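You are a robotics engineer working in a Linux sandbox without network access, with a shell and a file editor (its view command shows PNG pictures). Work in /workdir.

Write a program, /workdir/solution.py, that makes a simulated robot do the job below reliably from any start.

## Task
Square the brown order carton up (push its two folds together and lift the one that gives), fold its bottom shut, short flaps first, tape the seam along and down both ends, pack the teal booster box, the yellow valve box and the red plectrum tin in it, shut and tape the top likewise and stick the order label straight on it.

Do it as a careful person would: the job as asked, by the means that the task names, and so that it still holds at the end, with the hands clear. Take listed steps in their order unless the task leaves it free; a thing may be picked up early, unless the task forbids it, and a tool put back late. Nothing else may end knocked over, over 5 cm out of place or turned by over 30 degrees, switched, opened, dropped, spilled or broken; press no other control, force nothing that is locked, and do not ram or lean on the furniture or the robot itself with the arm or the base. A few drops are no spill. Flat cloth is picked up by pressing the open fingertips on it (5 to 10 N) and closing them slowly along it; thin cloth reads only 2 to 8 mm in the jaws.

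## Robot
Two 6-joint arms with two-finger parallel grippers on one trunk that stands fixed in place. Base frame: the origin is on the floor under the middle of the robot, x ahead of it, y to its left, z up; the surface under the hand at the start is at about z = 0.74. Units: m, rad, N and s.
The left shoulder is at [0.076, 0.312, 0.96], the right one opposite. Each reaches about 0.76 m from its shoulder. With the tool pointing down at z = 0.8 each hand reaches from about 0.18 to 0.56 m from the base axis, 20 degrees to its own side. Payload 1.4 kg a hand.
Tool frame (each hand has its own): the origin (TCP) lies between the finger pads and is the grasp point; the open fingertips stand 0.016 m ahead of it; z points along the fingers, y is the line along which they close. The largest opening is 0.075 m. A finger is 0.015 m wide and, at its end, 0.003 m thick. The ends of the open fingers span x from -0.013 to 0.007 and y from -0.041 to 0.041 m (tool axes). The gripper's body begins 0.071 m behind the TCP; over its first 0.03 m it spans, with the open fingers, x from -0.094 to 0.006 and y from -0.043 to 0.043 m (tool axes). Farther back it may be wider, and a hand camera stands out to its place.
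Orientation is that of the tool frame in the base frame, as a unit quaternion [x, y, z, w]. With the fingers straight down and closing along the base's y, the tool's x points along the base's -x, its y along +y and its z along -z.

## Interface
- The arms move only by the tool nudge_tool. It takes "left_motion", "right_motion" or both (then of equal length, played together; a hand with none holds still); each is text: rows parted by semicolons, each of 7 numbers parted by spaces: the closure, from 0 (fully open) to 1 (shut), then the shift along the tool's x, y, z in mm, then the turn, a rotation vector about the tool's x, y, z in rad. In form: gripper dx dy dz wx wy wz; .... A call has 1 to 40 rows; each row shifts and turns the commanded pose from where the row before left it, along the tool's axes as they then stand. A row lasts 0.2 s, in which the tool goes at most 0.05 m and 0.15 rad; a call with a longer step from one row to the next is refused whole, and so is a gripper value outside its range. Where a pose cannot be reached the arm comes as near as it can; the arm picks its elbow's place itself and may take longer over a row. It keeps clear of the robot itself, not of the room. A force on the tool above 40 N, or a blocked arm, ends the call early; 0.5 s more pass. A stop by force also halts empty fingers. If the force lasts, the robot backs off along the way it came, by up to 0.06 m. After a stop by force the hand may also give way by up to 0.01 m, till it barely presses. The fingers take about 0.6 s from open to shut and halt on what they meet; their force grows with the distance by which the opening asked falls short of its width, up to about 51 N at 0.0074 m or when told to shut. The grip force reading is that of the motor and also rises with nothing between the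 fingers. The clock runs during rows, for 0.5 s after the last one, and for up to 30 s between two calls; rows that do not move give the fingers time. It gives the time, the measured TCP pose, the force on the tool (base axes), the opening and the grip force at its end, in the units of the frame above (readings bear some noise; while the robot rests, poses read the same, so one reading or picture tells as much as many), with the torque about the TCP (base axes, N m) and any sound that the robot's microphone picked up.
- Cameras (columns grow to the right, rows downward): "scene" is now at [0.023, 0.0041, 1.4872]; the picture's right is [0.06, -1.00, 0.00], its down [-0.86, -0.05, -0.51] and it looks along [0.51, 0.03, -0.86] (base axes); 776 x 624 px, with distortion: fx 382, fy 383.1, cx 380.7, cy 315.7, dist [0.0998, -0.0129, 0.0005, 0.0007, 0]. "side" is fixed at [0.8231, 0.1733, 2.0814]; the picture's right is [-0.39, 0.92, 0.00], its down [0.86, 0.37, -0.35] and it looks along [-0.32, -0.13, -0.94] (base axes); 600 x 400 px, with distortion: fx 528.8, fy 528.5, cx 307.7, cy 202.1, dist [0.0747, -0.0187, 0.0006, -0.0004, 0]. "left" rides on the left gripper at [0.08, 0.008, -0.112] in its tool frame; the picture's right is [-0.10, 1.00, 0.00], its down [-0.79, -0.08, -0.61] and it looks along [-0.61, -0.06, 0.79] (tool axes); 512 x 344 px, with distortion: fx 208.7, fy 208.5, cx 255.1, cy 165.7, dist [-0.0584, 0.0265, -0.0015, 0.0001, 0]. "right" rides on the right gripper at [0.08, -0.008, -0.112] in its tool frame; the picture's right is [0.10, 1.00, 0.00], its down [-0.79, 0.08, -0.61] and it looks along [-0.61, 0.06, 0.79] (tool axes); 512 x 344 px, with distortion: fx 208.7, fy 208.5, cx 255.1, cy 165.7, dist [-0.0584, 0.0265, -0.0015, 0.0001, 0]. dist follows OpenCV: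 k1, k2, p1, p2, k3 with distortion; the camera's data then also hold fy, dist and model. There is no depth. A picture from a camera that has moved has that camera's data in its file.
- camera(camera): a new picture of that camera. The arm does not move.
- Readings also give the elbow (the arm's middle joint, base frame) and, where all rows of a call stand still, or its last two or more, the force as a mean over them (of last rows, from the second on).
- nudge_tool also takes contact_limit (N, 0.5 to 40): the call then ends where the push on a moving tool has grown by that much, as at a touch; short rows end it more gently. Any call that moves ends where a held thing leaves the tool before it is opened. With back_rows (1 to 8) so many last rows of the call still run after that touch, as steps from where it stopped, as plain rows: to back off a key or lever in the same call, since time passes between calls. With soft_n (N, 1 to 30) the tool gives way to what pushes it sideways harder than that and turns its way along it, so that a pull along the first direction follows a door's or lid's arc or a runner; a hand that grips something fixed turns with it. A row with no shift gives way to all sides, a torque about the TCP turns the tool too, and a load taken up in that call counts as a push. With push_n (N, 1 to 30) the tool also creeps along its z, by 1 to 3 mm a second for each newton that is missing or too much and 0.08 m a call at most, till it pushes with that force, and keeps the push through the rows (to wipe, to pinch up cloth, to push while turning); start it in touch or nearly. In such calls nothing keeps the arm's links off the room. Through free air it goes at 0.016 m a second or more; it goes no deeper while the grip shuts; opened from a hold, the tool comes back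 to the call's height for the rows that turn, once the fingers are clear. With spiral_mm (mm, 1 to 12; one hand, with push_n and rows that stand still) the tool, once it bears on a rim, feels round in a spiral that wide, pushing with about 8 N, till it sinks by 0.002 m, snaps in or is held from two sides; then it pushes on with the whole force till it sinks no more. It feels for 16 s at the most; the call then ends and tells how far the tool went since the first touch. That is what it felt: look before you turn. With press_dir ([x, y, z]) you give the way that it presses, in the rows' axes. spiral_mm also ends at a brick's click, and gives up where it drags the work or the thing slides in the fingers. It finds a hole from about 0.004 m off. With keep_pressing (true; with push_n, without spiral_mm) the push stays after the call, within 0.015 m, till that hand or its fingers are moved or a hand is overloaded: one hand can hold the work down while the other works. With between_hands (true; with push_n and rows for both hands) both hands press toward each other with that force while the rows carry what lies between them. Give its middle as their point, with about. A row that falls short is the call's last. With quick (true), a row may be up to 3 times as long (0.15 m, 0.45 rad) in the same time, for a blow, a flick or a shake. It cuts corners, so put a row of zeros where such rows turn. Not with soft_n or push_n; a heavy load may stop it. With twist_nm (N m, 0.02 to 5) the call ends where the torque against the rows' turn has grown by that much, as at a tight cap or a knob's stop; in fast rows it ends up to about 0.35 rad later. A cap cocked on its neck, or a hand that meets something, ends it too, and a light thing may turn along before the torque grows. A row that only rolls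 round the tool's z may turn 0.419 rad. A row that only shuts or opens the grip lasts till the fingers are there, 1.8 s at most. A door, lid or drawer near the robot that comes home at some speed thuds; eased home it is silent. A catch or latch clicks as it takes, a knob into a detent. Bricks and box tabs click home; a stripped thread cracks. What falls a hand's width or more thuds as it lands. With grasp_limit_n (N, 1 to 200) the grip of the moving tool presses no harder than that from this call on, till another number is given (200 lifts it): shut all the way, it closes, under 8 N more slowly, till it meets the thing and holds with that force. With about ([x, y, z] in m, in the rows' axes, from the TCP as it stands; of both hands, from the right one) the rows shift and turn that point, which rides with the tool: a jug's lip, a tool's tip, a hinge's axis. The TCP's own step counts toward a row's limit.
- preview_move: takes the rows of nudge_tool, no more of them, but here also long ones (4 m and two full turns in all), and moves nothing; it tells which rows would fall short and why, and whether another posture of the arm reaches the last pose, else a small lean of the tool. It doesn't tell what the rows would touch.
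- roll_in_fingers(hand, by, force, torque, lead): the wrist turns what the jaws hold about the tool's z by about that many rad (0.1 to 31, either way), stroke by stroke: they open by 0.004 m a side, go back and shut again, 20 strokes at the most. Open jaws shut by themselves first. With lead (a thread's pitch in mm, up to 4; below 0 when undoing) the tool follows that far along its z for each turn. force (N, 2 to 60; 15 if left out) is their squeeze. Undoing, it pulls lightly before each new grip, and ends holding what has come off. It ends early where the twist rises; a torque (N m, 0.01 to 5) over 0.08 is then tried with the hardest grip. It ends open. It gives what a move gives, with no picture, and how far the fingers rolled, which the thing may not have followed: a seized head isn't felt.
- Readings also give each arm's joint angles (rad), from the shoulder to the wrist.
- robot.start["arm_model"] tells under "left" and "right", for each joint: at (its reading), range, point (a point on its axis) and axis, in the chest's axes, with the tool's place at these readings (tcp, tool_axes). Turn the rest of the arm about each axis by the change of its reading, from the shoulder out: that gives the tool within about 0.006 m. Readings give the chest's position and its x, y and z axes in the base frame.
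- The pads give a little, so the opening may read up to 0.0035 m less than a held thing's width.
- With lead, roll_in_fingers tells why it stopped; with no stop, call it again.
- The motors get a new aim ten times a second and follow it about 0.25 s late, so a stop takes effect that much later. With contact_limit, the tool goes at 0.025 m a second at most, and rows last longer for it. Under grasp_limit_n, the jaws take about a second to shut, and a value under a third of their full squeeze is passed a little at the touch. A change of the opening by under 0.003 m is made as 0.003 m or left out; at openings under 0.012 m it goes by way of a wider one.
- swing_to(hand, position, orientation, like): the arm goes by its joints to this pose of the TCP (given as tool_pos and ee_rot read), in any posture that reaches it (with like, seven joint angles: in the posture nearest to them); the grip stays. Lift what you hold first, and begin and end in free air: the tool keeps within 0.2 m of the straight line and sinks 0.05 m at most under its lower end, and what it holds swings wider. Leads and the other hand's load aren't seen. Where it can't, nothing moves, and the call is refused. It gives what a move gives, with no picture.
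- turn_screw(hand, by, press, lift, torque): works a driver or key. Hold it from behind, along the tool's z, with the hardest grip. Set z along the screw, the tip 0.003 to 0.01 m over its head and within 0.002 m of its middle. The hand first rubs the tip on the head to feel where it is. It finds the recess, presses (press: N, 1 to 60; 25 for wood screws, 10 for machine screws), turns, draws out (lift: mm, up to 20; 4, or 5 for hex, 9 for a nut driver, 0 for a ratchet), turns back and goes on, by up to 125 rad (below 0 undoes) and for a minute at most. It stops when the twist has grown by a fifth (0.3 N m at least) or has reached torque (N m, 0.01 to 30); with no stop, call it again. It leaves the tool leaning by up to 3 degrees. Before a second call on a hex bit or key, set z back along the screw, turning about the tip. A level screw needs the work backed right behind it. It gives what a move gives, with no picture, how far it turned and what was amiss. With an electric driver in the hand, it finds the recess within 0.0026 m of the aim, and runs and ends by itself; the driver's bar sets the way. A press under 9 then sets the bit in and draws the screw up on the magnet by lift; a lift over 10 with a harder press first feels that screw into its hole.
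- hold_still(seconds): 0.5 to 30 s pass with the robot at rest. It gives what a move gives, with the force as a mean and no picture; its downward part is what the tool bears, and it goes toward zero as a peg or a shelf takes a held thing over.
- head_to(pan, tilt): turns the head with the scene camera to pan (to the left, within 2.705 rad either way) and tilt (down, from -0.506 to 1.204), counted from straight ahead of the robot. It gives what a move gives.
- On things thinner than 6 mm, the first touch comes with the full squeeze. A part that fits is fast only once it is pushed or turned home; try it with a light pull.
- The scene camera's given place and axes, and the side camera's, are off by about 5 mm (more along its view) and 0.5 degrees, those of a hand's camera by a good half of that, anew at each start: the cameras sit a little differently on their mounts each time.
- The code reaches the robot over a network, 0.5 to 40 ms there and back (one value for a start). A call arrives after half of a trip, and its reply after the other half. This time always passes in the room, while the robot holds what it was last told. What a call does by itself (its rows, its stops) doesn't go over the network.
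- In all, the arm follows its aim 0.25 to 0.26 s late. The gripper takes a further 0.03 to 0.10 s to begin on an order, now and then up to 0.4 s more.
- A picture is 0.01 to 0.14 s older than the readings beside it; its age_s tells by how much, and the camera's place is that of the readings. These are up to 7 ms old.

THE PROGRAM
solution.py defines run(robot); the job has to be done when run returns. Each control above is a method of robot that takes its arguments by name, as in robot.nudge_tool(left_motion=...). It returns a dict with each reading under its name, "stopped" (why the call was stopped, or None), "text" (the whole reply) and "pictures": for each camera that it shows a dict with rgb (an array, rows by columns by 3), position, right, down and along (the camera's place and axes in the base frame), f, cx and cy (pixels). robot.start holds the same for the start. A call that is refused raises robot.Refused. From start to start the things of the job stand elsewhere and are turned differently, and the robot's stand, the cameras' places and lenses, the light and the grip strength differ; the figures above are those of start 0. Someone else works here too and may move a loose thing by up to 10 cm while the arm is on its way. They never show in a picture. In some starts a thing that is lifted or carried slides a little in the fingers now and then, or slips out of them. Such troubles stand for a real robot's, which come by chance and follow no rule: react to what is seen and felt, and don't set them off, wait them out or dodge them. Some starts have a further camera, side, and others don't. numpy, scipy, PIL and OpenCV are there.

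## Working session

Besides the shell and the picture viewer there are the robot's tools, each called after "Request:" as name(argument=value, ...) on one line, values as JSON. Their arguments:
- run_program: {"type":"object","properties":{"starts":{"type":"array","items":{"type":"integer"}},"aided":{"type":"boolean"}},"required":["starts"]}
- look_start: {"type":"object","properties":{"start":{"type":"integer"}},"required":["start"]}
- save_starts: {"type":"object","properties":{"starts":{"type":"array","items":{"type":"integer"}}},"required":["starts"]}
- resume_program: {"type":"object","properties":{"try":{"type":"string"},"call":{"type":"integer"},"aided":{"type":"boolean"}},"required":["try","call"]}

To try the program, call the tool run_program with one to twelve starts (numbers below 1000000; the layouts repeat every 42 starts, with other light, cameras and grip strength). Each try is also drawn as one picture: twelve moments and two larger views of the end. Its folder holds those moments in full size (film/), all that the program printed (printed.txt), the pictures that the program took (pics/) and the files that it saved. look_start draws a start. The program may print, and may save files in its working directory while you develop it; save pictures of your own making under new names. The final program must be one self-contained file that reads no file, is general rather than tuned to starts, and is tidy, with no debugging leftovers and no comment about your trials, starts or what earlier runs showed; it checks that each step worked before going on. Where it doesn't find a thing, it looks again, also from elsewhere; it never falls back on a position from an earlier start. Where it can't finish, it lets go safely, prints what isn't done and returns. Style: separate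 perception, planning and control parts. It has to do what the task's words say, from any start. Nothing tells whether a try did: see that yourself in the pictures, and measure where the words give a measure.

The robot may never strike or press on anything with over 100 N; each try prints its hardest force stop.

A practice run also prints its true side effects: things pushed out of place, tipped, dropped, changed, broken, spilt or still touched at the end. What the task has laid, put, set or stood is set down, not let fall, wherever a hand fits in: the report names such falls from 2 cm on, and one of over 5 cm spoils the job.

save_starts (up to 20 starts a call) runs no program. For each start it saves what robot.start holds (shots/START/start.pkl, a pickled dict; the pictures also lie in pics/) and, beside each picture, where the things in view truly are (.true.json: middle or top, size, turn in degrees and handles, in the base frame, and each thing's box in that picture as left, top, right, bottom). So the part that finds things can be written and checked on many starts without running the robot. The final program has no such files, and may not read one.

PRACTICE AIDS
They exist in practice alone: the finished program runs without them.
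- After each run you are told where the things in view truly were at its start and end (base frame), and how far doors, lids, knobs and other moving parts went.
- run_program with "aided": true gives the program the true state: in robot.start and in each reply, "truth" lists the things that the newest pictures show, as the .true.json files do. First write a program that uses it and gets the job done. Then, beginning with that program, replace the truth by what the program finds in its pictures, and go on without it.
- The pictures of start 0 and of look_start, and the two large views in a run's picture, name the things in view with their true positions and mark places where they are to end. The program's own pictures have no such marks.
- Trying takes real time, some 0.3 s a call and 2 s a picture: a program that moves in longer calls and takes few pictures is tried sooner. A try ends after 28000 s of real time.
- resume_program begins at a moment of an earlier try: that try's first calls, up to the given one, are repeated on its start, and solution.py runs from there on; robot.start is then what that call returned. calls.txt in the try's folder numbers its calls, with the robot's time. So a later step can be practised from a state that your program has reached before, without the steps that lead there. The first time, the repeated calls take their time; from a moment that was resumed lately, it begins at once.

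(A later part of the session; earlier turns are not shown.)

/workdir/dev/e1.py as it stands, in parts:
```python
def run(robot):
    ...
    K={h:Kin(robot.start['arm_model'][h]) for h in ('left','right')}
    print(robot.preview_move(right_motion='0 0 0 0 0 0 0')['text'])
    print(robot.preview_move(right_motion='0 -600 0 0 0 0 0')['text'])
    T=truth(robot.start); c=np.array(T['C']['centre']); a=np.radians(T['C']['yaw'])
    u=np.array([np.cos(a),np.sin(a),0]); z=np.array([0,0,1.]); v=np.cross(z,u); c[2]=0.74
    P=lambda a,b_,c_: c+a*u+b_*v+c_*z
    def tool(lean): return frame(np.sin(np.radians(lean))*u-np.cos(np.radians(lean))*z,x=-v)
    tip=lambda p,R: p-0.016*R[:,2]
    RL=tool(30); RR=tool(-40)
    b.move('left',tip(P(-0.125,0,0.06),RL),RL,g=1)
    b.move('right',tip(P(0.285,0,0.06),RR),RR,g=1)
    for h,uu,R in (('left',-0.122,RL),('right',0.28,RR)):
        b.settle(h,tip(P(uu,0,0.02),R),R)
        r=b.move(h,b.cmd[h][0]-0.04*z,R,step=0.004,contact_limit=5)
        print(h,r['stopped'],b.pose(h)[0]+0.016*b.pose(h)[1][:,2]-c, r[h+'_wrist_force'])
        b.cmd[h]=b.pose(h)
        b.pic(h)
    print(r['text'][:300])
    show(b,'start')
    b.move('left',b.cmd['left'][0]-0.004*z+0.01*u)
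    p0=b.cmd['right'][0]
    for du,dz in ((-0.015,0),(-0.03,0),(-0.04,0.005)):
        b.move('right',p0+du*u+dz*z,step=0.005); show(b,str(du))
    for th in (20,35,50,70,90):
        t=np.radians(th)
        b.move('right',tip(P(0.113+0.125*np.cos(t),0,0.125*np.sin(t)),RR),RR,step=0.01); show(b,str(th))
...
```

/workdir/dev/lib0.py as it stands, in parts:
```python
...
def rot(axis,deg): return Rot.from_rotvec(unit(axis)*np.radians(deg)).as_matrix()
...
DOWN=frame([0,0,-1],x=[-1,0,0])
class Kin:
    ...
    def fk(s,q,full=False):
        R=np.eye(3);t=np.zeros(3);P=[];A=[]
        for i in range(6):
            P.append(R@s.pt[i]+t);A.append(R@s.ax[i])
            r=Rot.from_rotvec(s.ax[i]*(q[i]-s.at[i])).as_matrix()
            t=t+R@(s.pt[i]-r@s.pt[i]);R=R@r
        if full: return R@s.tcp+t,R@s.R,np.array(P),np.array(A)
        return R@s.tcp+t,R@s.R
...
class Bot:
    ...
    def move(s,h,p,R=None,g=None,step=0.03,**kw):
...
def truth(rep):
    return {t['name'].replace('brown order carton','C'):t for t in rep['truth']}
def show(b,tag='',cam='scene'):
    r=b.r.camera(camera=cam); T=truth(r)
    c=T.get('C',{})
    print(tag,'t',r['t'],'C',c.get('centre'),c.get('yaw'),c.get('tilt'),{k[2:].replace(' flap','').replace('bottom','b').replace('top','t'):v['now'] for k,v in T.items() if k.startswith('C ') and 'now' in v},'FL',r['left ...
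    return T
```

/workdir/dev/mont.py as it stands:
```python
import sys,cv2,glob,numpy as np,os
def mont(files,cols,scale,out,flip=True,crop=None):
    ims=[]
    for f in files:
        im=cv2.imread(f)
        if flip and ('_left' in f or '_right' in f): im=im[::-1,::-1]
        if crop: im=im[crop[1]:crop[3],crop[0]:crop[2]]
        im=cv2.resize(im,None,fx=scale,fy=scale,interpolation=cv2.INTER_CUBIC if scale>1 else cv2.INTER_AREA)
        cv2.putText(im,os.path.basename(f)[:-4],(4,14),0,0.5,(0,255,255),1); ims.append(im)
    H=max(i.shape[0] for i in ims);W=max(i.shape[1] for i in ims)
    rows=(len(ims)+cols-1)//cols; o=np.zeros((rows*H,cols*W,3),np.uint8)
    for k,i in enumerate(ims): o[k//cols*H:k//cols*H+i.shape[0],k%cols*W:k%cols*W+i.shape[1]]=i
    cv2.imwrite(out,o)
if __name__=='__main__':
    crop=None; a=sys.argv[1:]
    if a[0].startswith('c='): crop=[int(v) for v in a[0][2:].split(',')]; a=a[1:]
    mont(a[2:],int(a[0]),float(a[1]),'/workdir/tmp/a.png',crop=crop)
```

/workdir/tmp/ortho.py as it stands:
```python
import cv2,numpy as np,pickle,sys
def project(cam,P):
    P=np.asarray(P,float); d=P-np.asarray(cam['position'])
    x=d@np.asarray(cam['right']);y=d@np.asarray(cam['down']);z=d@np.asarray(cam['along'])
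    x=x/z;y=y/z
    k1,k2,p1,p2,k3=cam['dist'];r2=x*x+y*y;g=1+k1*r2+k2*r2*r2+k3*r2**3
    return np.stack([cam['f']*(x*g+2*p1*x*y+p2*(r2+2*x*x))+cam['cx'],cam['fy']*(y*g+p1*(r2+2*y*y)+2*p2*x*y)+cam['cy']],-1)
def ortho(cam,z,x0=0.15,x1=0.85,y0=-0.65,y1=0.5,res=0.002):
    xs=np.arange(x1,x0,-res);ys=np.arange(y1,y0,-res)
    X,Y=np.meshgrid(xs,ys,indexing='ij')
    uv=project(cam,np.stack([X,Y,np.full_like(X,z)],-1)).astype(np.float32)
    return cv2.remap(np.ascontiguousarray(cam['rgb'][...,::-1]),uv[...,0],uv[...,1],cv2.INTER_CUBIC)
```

Request:
run_program(starts=[18], aided=true)

```text
start 18: the program crashed; ended at 13 s after 15 calls; force stops 0; side effects: mo gun is still touched; picture: runs/008_start18/film.png
truly, at the start (base frame, m): brown order carton middle [0.433, -0.026, 0.742], turned -90.0 degrees; teal booster box middle [0.59, 0.218, 0.765], turned 100.0 degrees; brown order carton inside top [0.388, -0.026, 0.818], turned -90.0 degrees; yellow valve box middle [0.508, 0.204, 0.764], turned 100.0 degrees; red plectrum tin middle [0.427, 0.19, 0.755], turned 100.0 degrees; order label middle [0.695, -0.178, 0.815], turned -105.0 degrees; brown order carton back bottom flap middle [0.344, -0.176, 0.751], turned to 0.0 degrees (shut 90.0, open 0.0); brown order carton front bottom flap middle [0.344, -0.026, 0.742], turned to 0.0 degrees (shut 90.0, open 0.0); brown order carton back wall middle [0.433, -0.176, 0.751], turned to 178.0 degrees (shut 90.0, open 0.0); brown order carton left bottom flap middle [0.348, 0.009, 0.748], turned to 0.0 degrees (shut 90.0, open 0.0); order tray middle [0.509, 0.204, 0.746], turned 100.0 degrees; brown order carton left wall middle [0.433, 0.009, 0.748], turned to 2.0 degrees (shut 90.0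, open 0.0); brown order carton back top flap middle [0.521, -0.176, 0.751], turned to 0.0 degrees (shut 90.0, open 0.0); brown order carton left top flap middle [0.518, 0.009, 0.748], turned to 0.0 degrees (shut 90.0, open 0.0); brown order carton front top flap middle [0.522, -0.026, 0.742], turned to 0.0 degrees (shut 90.0, open 0.0); red tape gun middle [0.508, -0.372, 0.769], turned -4.0 degrees
truly, at the end (base frame, m): brown order carton middle [0.433, -0.026, 0.742], turned -90.0 degrees; teal booster box middle [0.59, 0.218, 0.765], turned 100.0 degrees; brown order carton inside top [0.388, -0.026, 0.818], turned -90.0 degrees; yellow valve box middle [0.508, 0.204, 0.764], turned 100.0 degrees; red plectrum tin middle [0.427, 0.19, 0.755], turned 100.0 degrees; order label middle [0.695, -0.178, 0.815], turned -105.0 degrees; brown order carton left wall middle [0.433, 0.009, 0.748], turned to 2.0 degrees (shut 90.0, open 0.0); red tape gun middle [0.508, -0.369, 0.769], turned -6.0 degrees; brown order carton right wall middle [0.433, -0.212, 0.744], turned to 2.0 degrees (shut 90.0, open 0.0); order tray middle [0.509, 0.204, 0.746], turned 100.0 degrees; brown order carton left top flap middle [0.518, 0.009, 0.748], turned to 0.0 degrees (shut 90.0, open 0.0); brown order carton left bottom flap middle [0.348, 0.009, 0.748], turned to 0.0 degrees (shut 90.0, open 0.0); brown order carton right bottom flap middle [0.348, -0.211, 0.744], turned to -0.0 degrees (shut 90.0, open 0.0); brown order carton back wall middle [0.433, -0.176, 0.751], turned to 178.0 degrees (shut 90.0, open 0.0); brown order carton front top flap middle [0.522, -0.026, 0.742], turned to 0.0 degrees (shut 90.0, open 0.0); brown order carton front bottom flap middle [0.344, -0.026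, 0.742], turned to 0.0 degrees (shut 90.0, open 0.0)
truly, parts that move: brown order carton back bottom flap turns from 90 (shut) to 0 (open) degrees: 0 at the start, 0 to 0 on the way, 0 at the end; brown order carton front bottom flap turns from 90 (shut) to 0 (open) degrees: 0 at the start, 0 to 0 on the way, 0 at the end; brown order carton back wall turns from 90 (shut) to 0 (open) degrees: 178 at the start, 178 to 178 on the way, 178 at the end; brown order carton left bottom flap turns from 90 (shut) to 0 (open) degrees: 0 at the start, 0 to 0 on the way, 0 at the end; brown order carton left wall turns from 90 (shut) to 0 (open) degrees: 2 at the start, 2 to 2 on the way, 2 at the end; brown order carton back top flap turns from 90 (shut) to 0 (open) degrees: 0 at the start, 0 to 0 on the way, 0 at the end; brown order carton left top flap turns from 90 (shut) to 0 (open) degrees: 0 at the start, 0 to 0 on the way, 0 at the end; brown order carton front top flap turns from 90 (shut) to 0 (open) degrees: 0 at the start, 0 to 0 on the way, 0 at the end
every row is in reach
right hand would fall short: row 1 (row 1: joint 4 at its end (1 is at the shoulder); short by 0.461 m and 0.0 rad; no clear posture reaches the last pose from here)
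move left [0.4293 0.1054 0.7233] err [ 4.08   -2.24   33.5933] [-0.1583 -0.6942  0.0673] F [-0.3, -0.4, 1.4] t 8.8 stopped in row 9 (left hand): the force on the tool changed by as much as was asked; the commanded pose now lies on the row's line, as far along as the tool got
left stopped in row 9 (left hand): the force on the tool changed by as much as was asked; the commanded pose now lies on the row's line, as far along as the tool got [0.0006 0.1212 0.0031] [-0.3, -0.4, 1.4]
move right [ 0.4292 -0.3045  0.7252] err [  8.44   -15.6     50.2726] [-0.7385 -2.1332 -1.5079] F [0.5, -1.2, 0.9] t 12.9 stopped in row 5 (right hand): the force on the tool changed by as much as was asked; the commanded pose now lies on the row's line, as far along as the tool got
right stopped in row 5 (right hand): the force on the tool changed by as much as was asked; the commanded pose now lies on the row's line, as far along as the tool got [ 0.0053 -0.284   0.0231] [0.5, -1.2, 0.9]
t: 12.9
left_tool_pos: [0.4333, 0.1032, 0.757]
left_ee_rot: [0.001, 0.965, -0.26, 0.006]
left_wrist_force: [-0.7, 0.7, 0.9]
left_moment: [-0.06, -0.08, 0.0]
left_width: 0.0
left_grasp_force: 45.0
left_joint angles: [0.265, 0.866, 0.0, 1.616, 0.496, 1.068, 0.305]
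left_elbow: [0.2731, 0.242, 1.1309]
r
Traceback (most recent call last):
  File "solution.py", line 110, in run
    show(b,'start')
    ~~~~^^^^^^^^^^^
  File "solution.py", line 88, in show
    print(tag,'t',r['t'],'C',c.get('centre'),c.get('yaw'),c.get('tilt'),{k[2:].replace(' flap','').replace('bottom','b').replace('top','t'):v['now'] for k,v in T.items() if k.startswith('C ') and 'now' in v},'FL',r['left_wrist_force'],'FR',r['right_wrist_force'])
                  ~^^^^^
KeyError: 't'
```

```bash
cd /workdir/dev; python3 - <<'E'
s=open('lib0.py').read()
s=s.replace("r=b.r.camera(camera=cam); T=truth(r)","r=b.r.camera(camera=cam); T=truth(r); r=b.last")
open('lib0.py','w').write(s)
s=open('e1.py').read()
s=s.replace("RL=tool(30); RR=tool(-40)","RL=tool(25); RR=tool(-30)")
s='\n'.join(l for l in s.split('\n') if 'preview' not in l and "r['text']" not in l)
s=s.replace("h,r['stopped'],b","h,b")
s+="""
    t=np.radians(115)
    b.move('right',tip(P(0.113+0.125*np.cos(t),0,0.125*np.sin(t)),RR),RR,step=0.01); show(b,'115')
    b.move('right',tip(P(0.22,0,0.125),RR),RR,step=0.01); show(b,'rel')
    robot.hold_still(seconds=10); show(b,'rel10')
"""
open('e1.py','w').write(s)
E
cat lib0.py e1.py > ../solution.py
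```

```text
(no output)
```

Request:
run_program(starts=[8], aided=true)

```text
start 8: the program ran to its end; ended at 53 s after 40 calls; force stops 0; side effects: mo carton is still touched; picture: runs/009_start8/film.png
truly, at the start (base frame, m): brown order carton middle [0.465, 0.09, 0.742], turned -90.0 degrees; teal booster box middle [0.403, 0.35, 0.765], turned -90.0 degrees; brown order carton inside top [0.42, 0.09, 0.818], turned -90.0 degrees; yellow valve box middle [0.486, 0.35, 0.764], turned -90.0 degrees; red plectrum tin middle [0.568, 0.35, 0.755], turned -90.0 degrees; order label middle [0.669, -0.15, 0.815], turned -90.0 degrees; brown order carton back bottom flap middle [0.376, -0.06, 0.751], turned to 0.0 degrees (shut 90.0, open 0.0); brown order carton front bottom flap middle [0.376, 0.09, 0.742], turned to 0.0 degrees (shut 90.0, open 0.0); brown order carton left bottom flap middle [0.38, 0.125, 0.748], turned to 0.0 degrees (shut 90.0, open 0.0); brown order carton back wall middle [0.465, -0.06, 0.751], turned to 178.0 degrees (shut 90.0, open 0.0); order tray middle [0.485, 0.35, 0.746], turned -90.0 degrees; brown order carton left wall middle [0.465, 0.125, 0.748], turned to 2.0 degrees (shut 90.0, open 0.0); brown order carton back top flap middle [0.554, -0.06, 0.751], turned to 0.0 degrees (shut 90.0, open 0.0); brown order carton left top flap middle [0.55, 0.125, 0.748], turned to 0.0 degrees (shut 90.0, open 0.0); brown order carton front top flap middle [0.554, 0.09, 0.742], turned to 0.0 degrees (shut 90.0, open 0.0); red tape gun middle [0.496, -0.3, 0.769], turned 0.0 degrees
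truly, at the end (base frame, m): brown order carton middle [0.464, 0.102, 0.742], turned -91.0 degrees; teal booster box middle [0.403, 0.35, 0.765], turned -90.0 degrees; brown order carton inside top [0.42, 0.102, 0.818], turned -91.0 degrees; yellow valve box middle [0.486, 0.35, 0.764], turned -90.0 degrees; red plectrum tin middle [0.568, 0.35, 0.755], turned -90.0 degrees; order label middle [0.669, -0.15, 0.815], turned -90.0 degrees; brown order carton left wall middle [0.465, 0.145, 0.777], turned to 24.7 degrees (shut 90.0, open 0.0); brown order carton right wall middle [0.462, -0.077, 0.773], turned to 24.7 degrees (shut 90.0, open 0.0); brown order carton left top flap middle [0.55, 0.143, 0.777], turned to 0.0 degrees (shut 90.0, open 0.0); brown order carton left bottom flap middle [0.38, 0.146, 0.777], turned to 0.0 degrees (shut 90.0, open 0.0); brown order carton back wall middle [0.462, -0.034, 0.808], turned to 155.3 degrees (shut 90.0, open 0.0); order tray middle [0.485, 0.35, 0.746], turned -90.0 degrees; brown order carton right top flap middle [0.547, -0.078, 0.773], turned to -0.0 degrees (shut 90.0, open 0.0); brown order carton right bottom flap middle [0.377, -0.076, 0.773], turned to -0.0 degrees (shut 90.0, open 0.0); brown order carton back top flap middle [0.551, -0.036, 0.808], turned to 0.0 degrees (shut 90.0, open 0.0); brown order carton front top flap middle [0.553, 0.1, 0.742], turned to 0.7 degrees (shut 90.0, open 0.0)
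truly, parts that move: brown order carton back bottom flap turns from 90 (shut) to 0 (open) degrees: 0 at the start, 0 to 0 on the way, 0 at the end; brown order carton front bottom flap turns from 90 (shut) to 0 (open) degrees: 0 at the start, 0 to 0 on the way, 0 at the end; brown order carton left bottom flap turns from 90 (shut) to 0 (open) degrees: 0 at the start, 0 to 0 on the way, 0 at the end; brown order carton back wall turns from 90 (shut) to 0 (open) degrees: 178 at the start, 107 to 178 on the way, 155.3 at the end; brown order carton left wall turns from 90 (shut) to 0 (open) degrees: 2 at the start, 2 to 73 on the way, 24.7 at the end; brown order carton back top flap turns from 90 (shut) to 0 (open) degrees: 0 at the start, 0 to 0 on the way, 0 at the end; brown order carton left top flap turns from 90 (shut) to 0 (open) degrees: 0 at the start, 0 to 0 on the way, 0 at the end; brown order carton front top flap turns from 90 (shut) to 0 (open) degrees: 0 at the start, 0 to 0.7 on the way, 0.7 at the end
ight wall': 2.0, 'left t': 0.0, 'back wall': 178.0, 'left b': 0.0, 'right b': -0.0, 'back t': 0.0, 'front t': 0.0} FL [2.3, 2.6, 2.0] FR [0.3, -3.6, -0.2]
20 t 20.1 C [0.463, 0.101, 0.747] -91.0 2 {'left wall': 2.0, 'right wall': 2.0, 'left t': 0.0, 'left b': 0.0, 'back wall': 178.0, 'right b': -0.0, 'back t': 0.0, 'front t': 0.0} FL [1.8, 2.8, 3.1] FR [0.3, -3.8, -3.2]
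35 t 21.5 C [0.463, 0.101, 0.755] -91.0 6 {'left wall': 2.0, 'right wall': 2.0, 'left t': 0.0, 'left b': 0.0, 'back wall': 178.0, 'right b': -0.0, 'front t': 0.0, 'back t': 0.0, 'front b': 0.0} FL [1.0, 2.6, 1.0] FR [-0.7, -6.0, -3.8]
50 t 22.8 C [0.464, 0.102, 0.761] -91.0 9 {'left wall': 2.0, 'right wall': 2.0, 'left t': 0.0, 'left b': 0.0, 'back wall': 178.0, 'right b': -0.0, 'front t': 0.0, 'back t': 0.0, 'front b': 0.0} FL [2.2, 2.9, 2.9] FR [-0.4, -10.1, -2.0]
70 t 24.4 C [0.465, 0.102, 0.743] -91.0 1 {'left wall': 40.8, 'right wall': 40.8, 'left t': 0.0, 'left b': 0.0, 'back wall': 139.2, 'right b': -0.0, 'back t': 0.0, 'front t': 0.7, 'front b': 0.0} FL [1.4, 3.9, 1.7] FR [-1.0, -9.4, 1.8]
90 t 25.9 C [0.465, 0.101, 0.744] -90.0 1 {'left wall': 73.0, 'right wall': 73.0, 'left t': 0.0, 'left b': 0.0, 'back wall': 107.0, 'right t': -0.0, 'right b': -0.0, 'back t': 0.0, 'front t': 0.7} FL [1.1, 3.5, 3.7] FR [-0.5, -7.4, 10.0]
rel t 28.7 C [0.464, 0.102, 0.742] -91.0 0 {'left wall': 24.8, 'right wall': 24.8, 'left t': 0.0, 'left b': 0.0, 'back wall': 155.2, 'right b': -0.0, 'back t': 0.0, 'front t': 0.7, 'front b': 0.0} FL [0.8, 3.8, 4.1] FR [9.3, 1.8, 0.2]
rel5 t 28.7 C [0.464, 0.102, 0.742] -91.0 0 {'left wall': 24.8, 'right wall': 24.8, 'left t': 0.0, 'left b': 0.0, 'back wall': 155.2, 'right b': -0.0, 'back t': 0.0, 'front t': 0.7, 'front b': 0.0} FL [0.8, 3.8, 4.1] FR [9.3, 1.8, 0.2]
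115 t 38.2 C [0.464, 0.102, 0.742] -91.0 0 {'left wall': 24.8, 'back wall': 155.2, 'left t': 0.0, 'back t': 0.0, 'left b': 0.0, 'back b': 0.0, 'right wall': 24.8, 'front t': 0.7, 'front b': 0.0} FL [1.6, 2.8, 2.3] FR [-11.5, -5.3, -0.8]
rel t 42.1 C [0.464, 0.102, 0.742] -91.0 0 {'left wall': 24.8, 'right wall': 24.8, 'left t': 0.0, 'left b': 0.0, 'back wall': 155.2, 'right b': -0.0, 'back t': 0.0, 'front t': 0.7, 'front b': 0.0} FL [2.0, 3.4, 2.6] FR [9.8, 0.5, -1.0]
rel10 t 42.1 C [0.464, 0.102, 0.742] -91.0 0 {'left wall': 24.7, 'right wall': 24.7, 'left t': 0.0, 'left b': 0.0, 'back wall': 155.3, 'right b': -0.0, 'back t': 0.0, 'front t': 0.7, 'front b': 0.0} FL [2.0, 3.4, 2.6] FR [9.8, 0.5, -1.0]
```

```bash
cd /workdir; head -c 1500 runs/009_start8/printed.txt | cut -c1-250; python3 dev/mont.py c=200,170,620,450 4 0.9 $(ls runs/009_start8/pics/*_scene.png | grep -v 000_ | head -12)
```

```text
move left [0.4616 0.2181 0.725 ] err [ 6.26    0.4391 28.2176] [ 0.0419 -1.2559  0.161 ] F [-0.6, 0.9, 0.7] t 9.7 stopped in row 11 (left hand): the force on the tool changed by as much as was asked; the commanded pose now lies on the row's line, as 
left [ 0.0032  0.1217 -0.0013] [-0.6, 0.9, 0.7]
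move right [ 0.4666 -0.1929  0.7239] err [ 0.6     1.48   37.5533] [ 0.1583 -1.6988  0.1383] F [0.2, 0.1, 0.8] t 14.4 stopped in row 9 (right hand): the force on the tool changed by as much as was asked; the commanded pose now lies on the row's line,
right [ 0.0026 -0.2734  0.0077] [0.2, 0.1, 0.8]
start t 14.4 C [0.465, 0.09, 0.742] -90.0 0 {'left wall': 2.0, 'right wall': 2.0, 'left t': 0.0, 'left b': 0.0, 'right b': -0.0, 'back wall': 178.0, 'front t': 0.0, 'back t': 0.0} FL [0.5, 1.4, 0.2] FR [0.2, 0.1, 0.8]
-0.015 t 16.3 C [0.465, 0.09, 0.742] -90.0 0 {'right wall': 2.0, 'left wall': 2.0, 'back wall': 178.0, 'right b': -0.0, 'left t': 0.0, 'left b': 0.0, 'back t': 0.0, 'back b': 0.0} FL [2.2, 3.9, 2.1] FR [-0.8, -1.1, 0.4]
-0.03 t 17.6 C [0.465, 0.1, 0.742] -90.0 0 {'left wall': 2.0, 'right wall': 2.0, 'left t': 0.0, 'back wall': 178.0, 'left b': 0.0, 'right b': -0.0, 'back t': 0.0, 'front t': 0.0} FL [1.2, 3.5, 2.6] FR [2.0, -2.3, 1.0]
-0.04 t 18.8 C [0.465, 0.101, 0.743] -90.0 1 {'left wall': 2.0, 'right wall': 2.0, 'left t': 0.0, 'back wall': 178.0, 'left b': 0.0, 'right b': -0.0, 'back t': 0.0, 'front t': 0.0} FL [2.3, 2.
```

View /workdir/tmp/a.png

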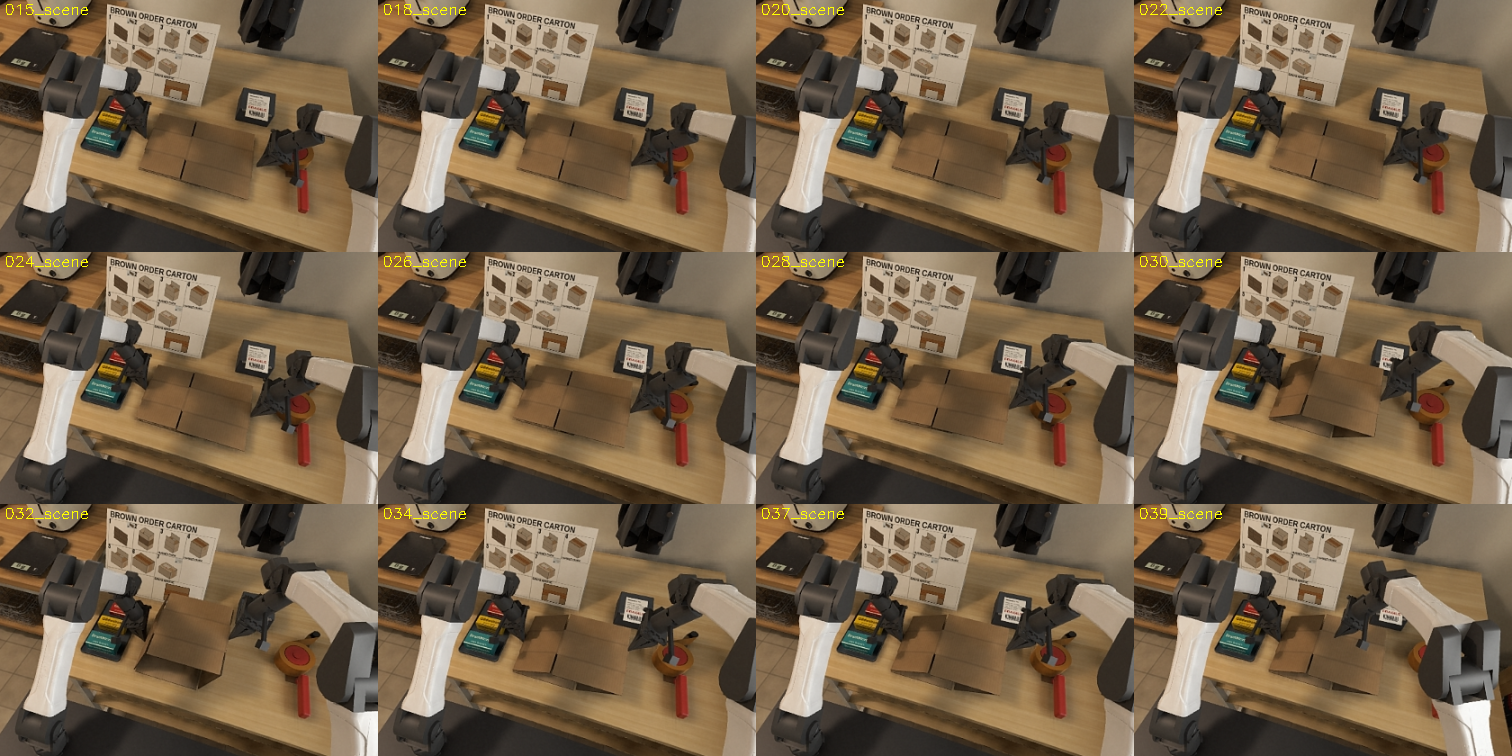

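```bash
cd /workdir
python3 - <<'E'
import sys,json,cv2,numpy as np,pickle
sys.path.insert(0,'tmp')
from ortho import *
def load(f):
    c=json.load(open(f+'.json')); c['rgb']=cv2.imread(f+'.png')[...,::-1]; return c
def grid(o,x0,x1,y0,y1,res):
    for x in np.arange(np.ceil(x0*50)/50,x1,0.02):
        r=int((x1-x)/res); cv2.line(o,(0,r),(12,r),(0,255,255),1); cv2.putText(o,'%d'%round(x*1000),(14,r+4),0,0.35,(0,255,255),1)
        for y in np.arange(np.ceil(y0*50)/50,y1,0.02): cv2.circle(o,(int((y1-y)/res),r),1,(255,255,0),-1)
    for y in np.arange(np.ceil(y0*50)/50,y1,0.02):
        c=int((y1-y)/res); cv2.putText(o,'%d'%round(y*1000),(c-14,10),0,0.3,(0,255,255),1)
    return o
out=[]
for f,z,b in (('runs/005_start2/pics/007_right',0.796,(0.27,0.63,-0.40,-0.21)),('runs/004_start2/pics/002_scene',0.796,(0.27,0.63,-0.40,-0.21)),('shots/17/pics/000_side',0.796,(0.22,0.58,-0.45,-0.26))):
    o=ortho(load(f),z,*b,res=0.0005); out.append(grid(o,*b,0.0005)[:720,:380])
o=ortho(load('runs/007_start2/pics/012_left'),0.845,0.24,0.36,0.04,0.16,res=0.0003); o=grid(o,0.24,0.36,0.04,0.16,0.0003)[:360,:380]
o2=ortho(load('runs/007_start2/pics/010_left'),0.845,0.22,0.34,0.02,0.14,res=0.0003); o2=grid(o2,0.22,0.34,0.02,0.14,0.0003)[:360,:380]
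out.append(np.vstack([o,o2]))
cv2.imwrite('tmp/a.png',np.hstack(out))
E
```

```text
(no output)
```

View /workdir/tmp/a.png

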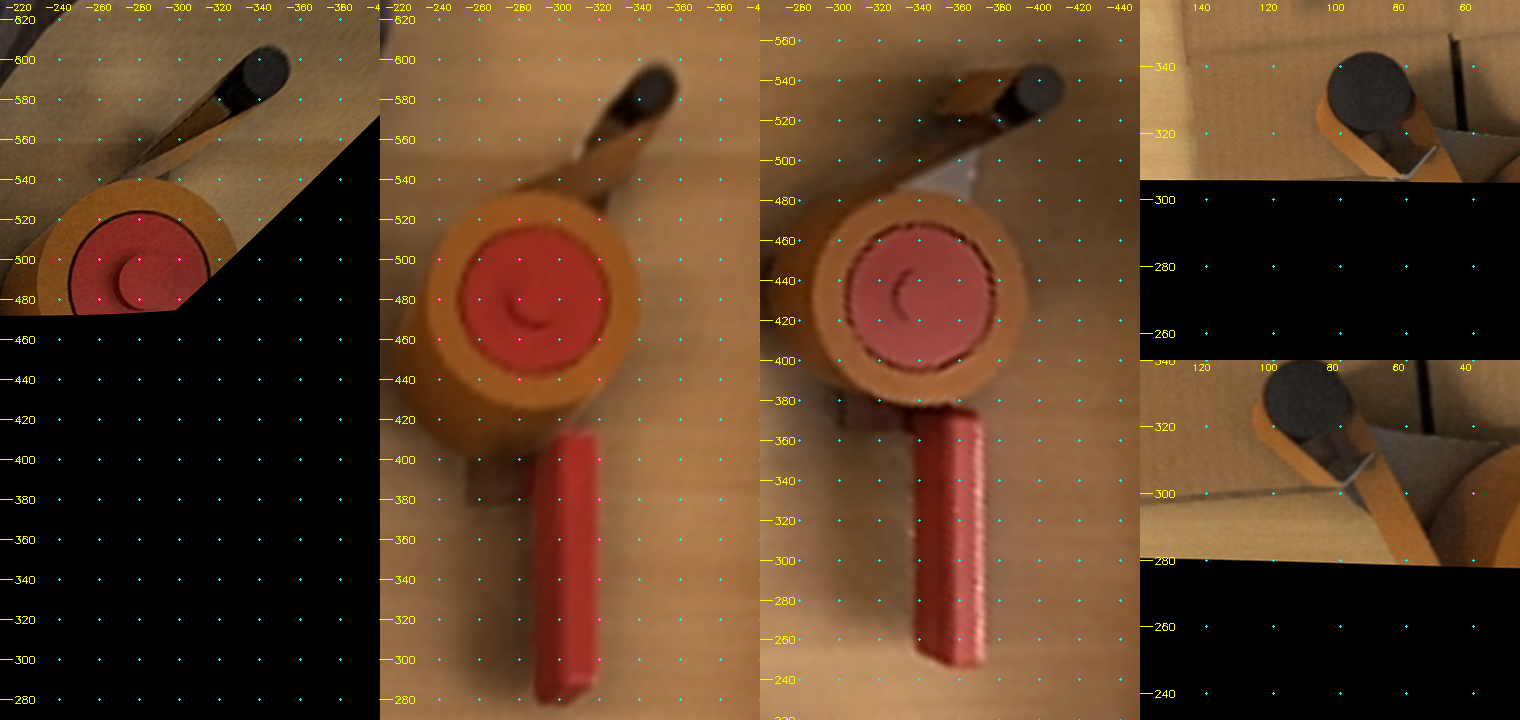

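```bash
cd /workdir
python3 - <<'E'
import pickle,numpy as np,sys
sys.path.insert(0,'dev')
from lib0 import *
for i in (0,2,8):
  s=pickle.load(open(f'shots/{i}/start.pkl','rb'))
  for h in ('left','right'):
    K=Kin(s['arm_model'][h])
    p,R,P,A=K.fk(np.array([0,0,np.pi/2,0,np.pi/2,0]),True)
    if i==0: print(h,'\n',P,'\n',A,'\n',p,'\n',R)
    else: print(p,P[3])
E
```

```text
left 
 [[0.06   0.3    0.9192]
 [0.08   0.3    0.9601]
 [0.08   0.2999 1.2241]
 [0.325  0.3    1.2841]
 [0.3991 0.3    1.3236]
 [0.4343 0.3    1.2841]] 
 [[ 0.      0.     -1.    ]
 [-0.      1.      0.    ]
 [-0.      1.      0.    ]
 [-0.      1.     -0.    ]
 [-0.0001 -0.      1.    ]
 [-1.      0.     -0.0001]] 
 [0.5654 0.3    1.2401] 
 [[ 0.0001  0.      1.    ]
 [ 0.      1.     -0.    ]
 [-1.      0.      0.0001]]
right 
 [[ 0.06   -0.3     0.9192]
 [ 0.08   -0.3     0.9601]
 [ 0.08   -0.3     1.2241]
 [ 0.325  -0.3     1.2841]
 [ 0.399  -0.3     1.3236]
 [ 0.4343 -0.3     1.2842]] 
 [[ 0.      0.      1.    ]
 [ 0.0001  1.      0.    ]
 [ 0.0001  1.     -0.    ]
 [ 0.0001  1.      0.    ]
 [ 0.0002 -0.     -1.    ]
 [ 1.     -0.      0.0002]] 
 [ 0.5654 -0.3001  1.2401] 
 [[ 0.0002  0.      1.    ]
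 [ 0.      1.     -0.    ]
 [-1.      0.      0.0002]]
[0.5653 0.3    1.2401] [0.325  0.3    1.2842]
[ 0.5653 -0.3     1.24  ] [ 0.325  -0.2999  1.2841]
[0.5653 0.3    1.2401] [0.325  0.3    1.2841]
[ 0.5653 -0.3     1.2401] [ 0.325  -0.3     1.2841]
```

```bash
cd /workdir; python3 - <<'E'
import sys,json,cv2,numpy as np,pickle
sys.path.insert(0,'tmp')
from ortho import *
def ray(c,u,v):
    K=np.array([[c['f'],0,c['cx']],[0,c['fy'],c['cy']],[0,0,1]])
    x,y=cv2.undistortPoints(np.array([[[u,v]]],float),K,np.array(c['dist'],float))[0,0]
    return np.array(c['position']),np.array(c['along'])+x*np.array(c['right'])+y*np.array(c['down'])
s=pickle.load(open('shots/0/start.pkl','rb'))['pictures']
for z in (0.8,0.84,0.86,0.88,0.9):
    o=[]
    for c,u,v in (('scene',111,431),('scene',400,440),('side',200,68),('side',300,105),('side',500,182)):
        p,d=ray(s[c],u,v); o.append((p+d*(z-p[2])/d[2])[:2].round(3))
    print(z,*o)
E
cat > dev/kin.py <<'E'
import numpy as np
from scipy.spatial.transform import Rotation as Rot
LO=np.array([-2.583,-1.536,0.035,-1.536,0.035,-2.059]); HI=np.array([3.019,2.059,3.054,1.536,3.107,2.059])
def ik(h,p,R):
    """p (...,3), R (...,3,3) -> q (...,6), reach margin, points"""
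    s=1 if h=='right' else -1
    x,z=R[...,0],R[...,2]
    W=p-0.1663*z-0.044*x
    rel=W-np.array([0.06,-0.3*s,0.9601]); az=np.arctan2(rel[...,1],rel[...,0])
    e=np.stack([np.cos(az),np.sin(az),0*az],-1); n=np.stack([-np.sin(az),np.cos(az),0*az],-1)
    zn=(z*n).sum(-1); yaw=np.arcsin(np.clip(zn,-1,1)); pitch=np.arctan2(-z[...,2],(z*e).sum(-1))
    d=e*np.cos(pitch)[...,None]+np.array([0,0,-1.])*np.sin(pitch)[...,None]
    x0=np.cross(n,d); y0=np.cross(z,x0)
    roll=np.arctan2((x*y0).sum(-1),(x*x0).sum(-1))
    r=np.hypot(rel[...,0],rel[...,1])-0.02-0.074*np.cos(pitch); hh=rel[...,2]+0.074*np.sin(pitch)
    a,b=0.264,np.hypot(0.245,0.06); D=np.hypot(r,hh)
    reach=a+b-D; Dc=np.clip(D,0.02,a+b-1e-6)
    q2=np.arctan2(r,hh)-np.arccos(np.clip((a*a+Dc*Dc-b*b)/(2*a*Dc),-1,1))
    q3=np.pi-np.arccos(np.clip((a*a+b*b-Dc*Dc)/(2*a*b),-1,1))+np.arctan2(0.06,0.245)
    q4=pitch-q2-q3+np.pi/2
    q=np.stack([s*az,q2,q3,q4,np.pi/2-s*yaw,s*roll],-1)
    S=np.array([0.06,-0.3*s,0.9601])+0.02*e
    E=S+a*(e*np.sin(q2)[...,None]+np.array([0,0,1.])*np.cos(q2)[...,None])
    return q,reach,dict(S=S,E=E,J4=W-0.074*d,W=W)
def margin(h,p,R):
    q,reach,P=ik(h,p,R)
    return np.minimum(np.minimum(q-LO,HI-q).min(-1),(reach-0.005)*8)
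E
python3 - <<'E'
import sys,pickle; sys.path.insert(0,'/workdir/dev')
from lib0 import *
import kin
s=pickle.load(open('/workdir/shots/0/start.pkl','rb'))
for h in ('left','right'):
    K=Kin(s['arm_model'][h]); q=np.array([0.4,0.5,1.7,0.3,1.0,0.9]); p,R=K.fk(q); print(kin.ik(h,p,R)[0])
# reach with tool at various pitch along own azimuth
for pitch in (110,100,90,75,60,45,30,0):
    R=rot([0,1,0],pitch-90)@DOWN; out=[]
    for z in (0.76,0.82,0.86,0.92,0.98,1.04,1.12):
        xs=np.arange(0.1,0.9,0.005); p=np.stack([xs,-0.3+0*xs,z+0*xs],-1)
        ok=kin.margin('right',p,np.broadcast_to(R,(len(xs),3,3)))>0.05
        out.append('%.2f:%s'%(z,'%.2f-%.2f'%(xs[ok].min()-.06,xs[ok].max()-.06) if ok.any() else '   -     '))
    print(pitch,*out)
E
```

```text
0.8 [0.174 0.473] [ 0.18 -0.02] [ 0.134 -0.449] [ 0.132 -0.142] [0.142 0.427]
0.84 [0.165 0.446] [ 0.171 -0.019] [ 0.155 -0.429] [ 0.154 -0.132] [0.163 0.419]
0.86 [0.161 0.433] [ 0.167 -0.018] [ 0.166 -0.419] [ 0.165 -0.127] [0.174 0.415]
0.88 [0.156 0.419] [ 0.162 -0.017] [ 0.177 -0.41 ] [ 0.175 -0.122] [0.184 0.411]
0.9 [0.152 0.405] [ 0.158 -0.017] [ 0.188 -0.4  ] [ 0.186 -0.117] [0.195 0.407]
[0.4    0.5    1.7    0.2998 1.     0.9   ]
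[0.4001 0.5001 1.7001 0.2995 1.     0.9002]
110 0.76:0.04-0.40 0.82:0.04-0.38 0.86:0.04-0.35 0.92:0.04-0.29 0.98:   -      1.04:   -      1.12:   -     
100 0.76:0.04-0.44 0.82:0.04-0.43 0.86:0.04-0.41 0.92:0.04-0.37 0.98:0.12-0.26 1.04:   -      1.12:   -     
90 0.76:0.07-0.48 0.82:0.04-0.47 0.86:0.04-0.46 0.92:0.04-0.43 0.98:0.09-0.37 1.04:   -      1.12:   -     
75 0.76:0.13-0.54 0.82:0.04-0.53 0.86:0.04-0.52 0.92:0.04-0.50 0.98:0.07-0.47 1.04:0.13-0.41 1.12:   -     
60 0.76:0.20-0.61 0.82:0.14-0.60 0.86:0.07-0.59 0.92:0.05-0.57 0.98:0.06-0.54 1.04:0.09-0.50 1.12:0.18-0.42
45 0.76:0.26-0.66 0.82:0.24-0.66 0.86:0.14-0.65 0.92:0.11-0.64 0.98:0.09-0.61 1.04:0.09-0.58 1.12:0.10-0.51
30 0.76:0.33-0.71 0.82:0.31-0.71 0.86:0.29-0.71 0.92:0.18-0.70 0.98:0.15-0.68 1.04:0.13-0.65 1.12:0.13-0.60
0 0.76:0.60-0.74 0.82:0.57-0.76 0.86:0.54-0.76 0.92:0.45-0.77 0.98:0.34-0.76 1.04:0.23-0.75 1.12:0.18-0.72
```

```bash
cd /workdir
cat > dev/s1.py <<'E'
import sys; sys.path.insert(0,'/workdir/dev')
from lib0 import *
import kin
Z=np.array([0,0,1.])
def gunR(T,lam):
    l=np.radians(lam); x=-np.sin(l)*T-np.cos(l)*Z; y=-np.cos(l)*T+np.sin(l)*Z
    return np.column_stack([x,y,np.cross(x,y)])
def grip(psi,rev=False,under=False):
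    s,c=np.sin(np.radians(psi)),np.cos(np.radians(psi))
    z=np.array([s,0,-c]); y=np.array([0,1.,0])*(-1 if rev else 1)
    return np.column_stack([np.cross(y,z),y,z])
ROLLER=np.array([.2355,-.0335,0])
def seg(p,a,b):
    d=b-a; t=np.clip(((p-a)*d).sum(-1)/(d*d).sum(-1),0,1); return np.linalg.norm(p-a-t[...,None]*d,axis=-1)
def clear(h,p,R,extra=()):
    q,reach,P=kin.ik(h,p,R)
    x,z=R[...,0],R[...,2]
    pts=[(P['W'],.04),(P['J4'],.045),(p-.1*z-.044*x,.055),(p-.112*z+.08*x,.025)]+list(extra)
    c=[]
    for k,(pt,r) in enumerate(pts):
        c.append(np.hypot(np.maximum(pt[...,0]-.165,0),np.maximum(pt[...,2]-.86,0))-r)
        c.append(seg(pt,P['S']-np.array([0,0,.1]),P['S'])-r-.05)
        c.append(seg(pt,P['S'],P['E'])-r-.04)
        if k>1: c.append(seg(pt,P['E'],P['J4'])-r-.035)
    return np.min(c,0)
def score(h,C,T,G,gx,top):
    best=[]
    for s,dz,lams in ((-.122,-.05,range(-10,45,10)),(-.11,.012,range(-10,45,10)),(0,.012,range(-10,70,10)),(.122,0,range(45,90,10)),(.122,-.05,range(55,100,10)),(.122,-.05,[25])):
        m=[]
        for lam in lams:
            Rg=gunR(T,lam); c=C+s*T+(top+dz)*Z
            p=c+Rg@(np.array([gx,0,0])-ROLLER); R=np.broadcast_to(Rg@G,p.shape[:-1]+(3,3))
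            m.append(np.minimum(kin.margin(h,p,R),6*clear(h,p,R,[(c+Rg@(np.array([-.05,0,0])-ROLLER),.02)])))
        best.append(np.max(m,0))
    return np.min(best,0)
if __name__=='__main__':
    X,Y=np.meshgrid(np.arange(.30,.52,.02),np.arange(-.2,.16,.02),indexing='ij'); C=np.stack([X,Y,0*X],-1)
    for h,rev,psis in (('right',False,(0,20,35,50)),('right',True,(0,30,50)),('left',True,(0,30,50)),('left',False,(30,50))):
      for psi in psis:
        out=[]
        for az in (0,30,60,90,105,120,135,150,165,180,195,210,240,270):
            T=np.array([np.cos(np.radians(az)),np.sin(np.radians(az)),0])
            m=np.minimum(score(h,C,T,grip(psi,rev),.035,.847),score(h,C,T,grip(psi,rev),.035,.918))
            i=np.unravel_index(m.argmax(),m.shape)
            if m[i]>0.03: out.append('az%d:%.2f@(%.2f,%.2f)n%d'%(az,m[i],X[i],Y[i],(m>0.08).sum()))
        print(h,rev,psi,*out)
E
python3 dev/s1.py
```

```text
right False 0
right False 20 az180:0.12@(0.52,-0.16)n6 az195:0.16@(0.50,0.04)n22 az210:0.16@(0.40,0.14)n21
right False 35 az180:0.15@(0.52,-0.20)n3 az195:0.19@(0.52,-0.02)n28 az210:0.19@(0.42,0.12)n26
right False 50 az180:0.07@(0.52,-0.20)n0 az195:0.20@(0.52,-0.10)n25 az210:0.20@(0.46,0.02)n30 az240:0.16@(0.30,0.12)n2
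right True 0 az60:0.10@(0.42,-0.20)n3 az90:0.21@(0.52,-0.20)n85 az105:0.24@(0.52,-0.20)n103 az120:0.26@(0.52,-0.14)n107 az135:0.28@(0.52,-0.04)n81 az150:0.29@(0.50,0.14)n54 az165:0.26@(0.48,0.14)n27 az180:0.14@(0.52,0.14)n5 az195:0.08@(0.52,0.14)n1
right True 30 az105:0.17@(0.52,-0.20)n33 az120:0.20@(0.52,-0.20)n98 az135:0.24@(0.52,-0.20)n162 az150:0.27@(0.52,-0.16)n211 az165:0.28@(0.52,-0.00)n163 az180:0.29@(0.44,0.14)n108 az195:0.28@(0.30,0.14)n51 az210:0.17@(0.46,0.06)n13
right True 50 az120:0.18@(0.52,-0.20)n15 az135:0.20@(0.52,-0.20)n66 az150:0.23@(0.52,-0.20)n141 az165:0.26@(0.52,-0.14)n179 az180:0.28@(0.52,-0.02)n137 az195:0.29@(0.44,0.08)n92 az210:0.26@(0.30,0.14)n46
left True 0 az0:0.15@(0.30,-0.06)n15 az30:0.26@(0.34,-0.20)n148 az60:0.29@(0.52,-0.14)n187 az90:0.20@(0.52,-0.18)n34 az105:0.09@(0.52,-0.14)n2
left True 30 az30:0.18@(0.30,-0.14)n18 az60:0.27@(0.30,-0.20)n195 az90:0.29@(0.52,-0.08)n183 az105:0.28@(0.52,0.06)n99 az120:0.17@(0.52,0.14)n22 az135:0.16@(0.50,-0.00)n5
left True 50 az60:0.23@(0.30,-0.20)n74 az90:0.29@(0.32,-0.18)n186 az105:0.29@(0.44,-0.08)n138 az120:0.28@(0.52,0.04)n73 az135:0.18@(0.46,-0.04)n22 az150:0.18@(0.52,0.08)n3
left False 30 az90:0.13@(0.30,-0.20)n1 az105:0.19@(0.40,-0.14)n22 az120:0.20@(0.50,-0.04)n26 az135:0.17@(0.52,0.04)n14 az150:0.14@(0.52,0.14)n4
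left False 50 az90:0.13@(0.30,-0.20)n1 az105:0.17@(0.42,-0.14)n17 az120:0.20@(0.38,-0.10)n34 az135:0.21@(0.48,-0.00)n23 az150:0.20@(0.52,0.12)n14
```

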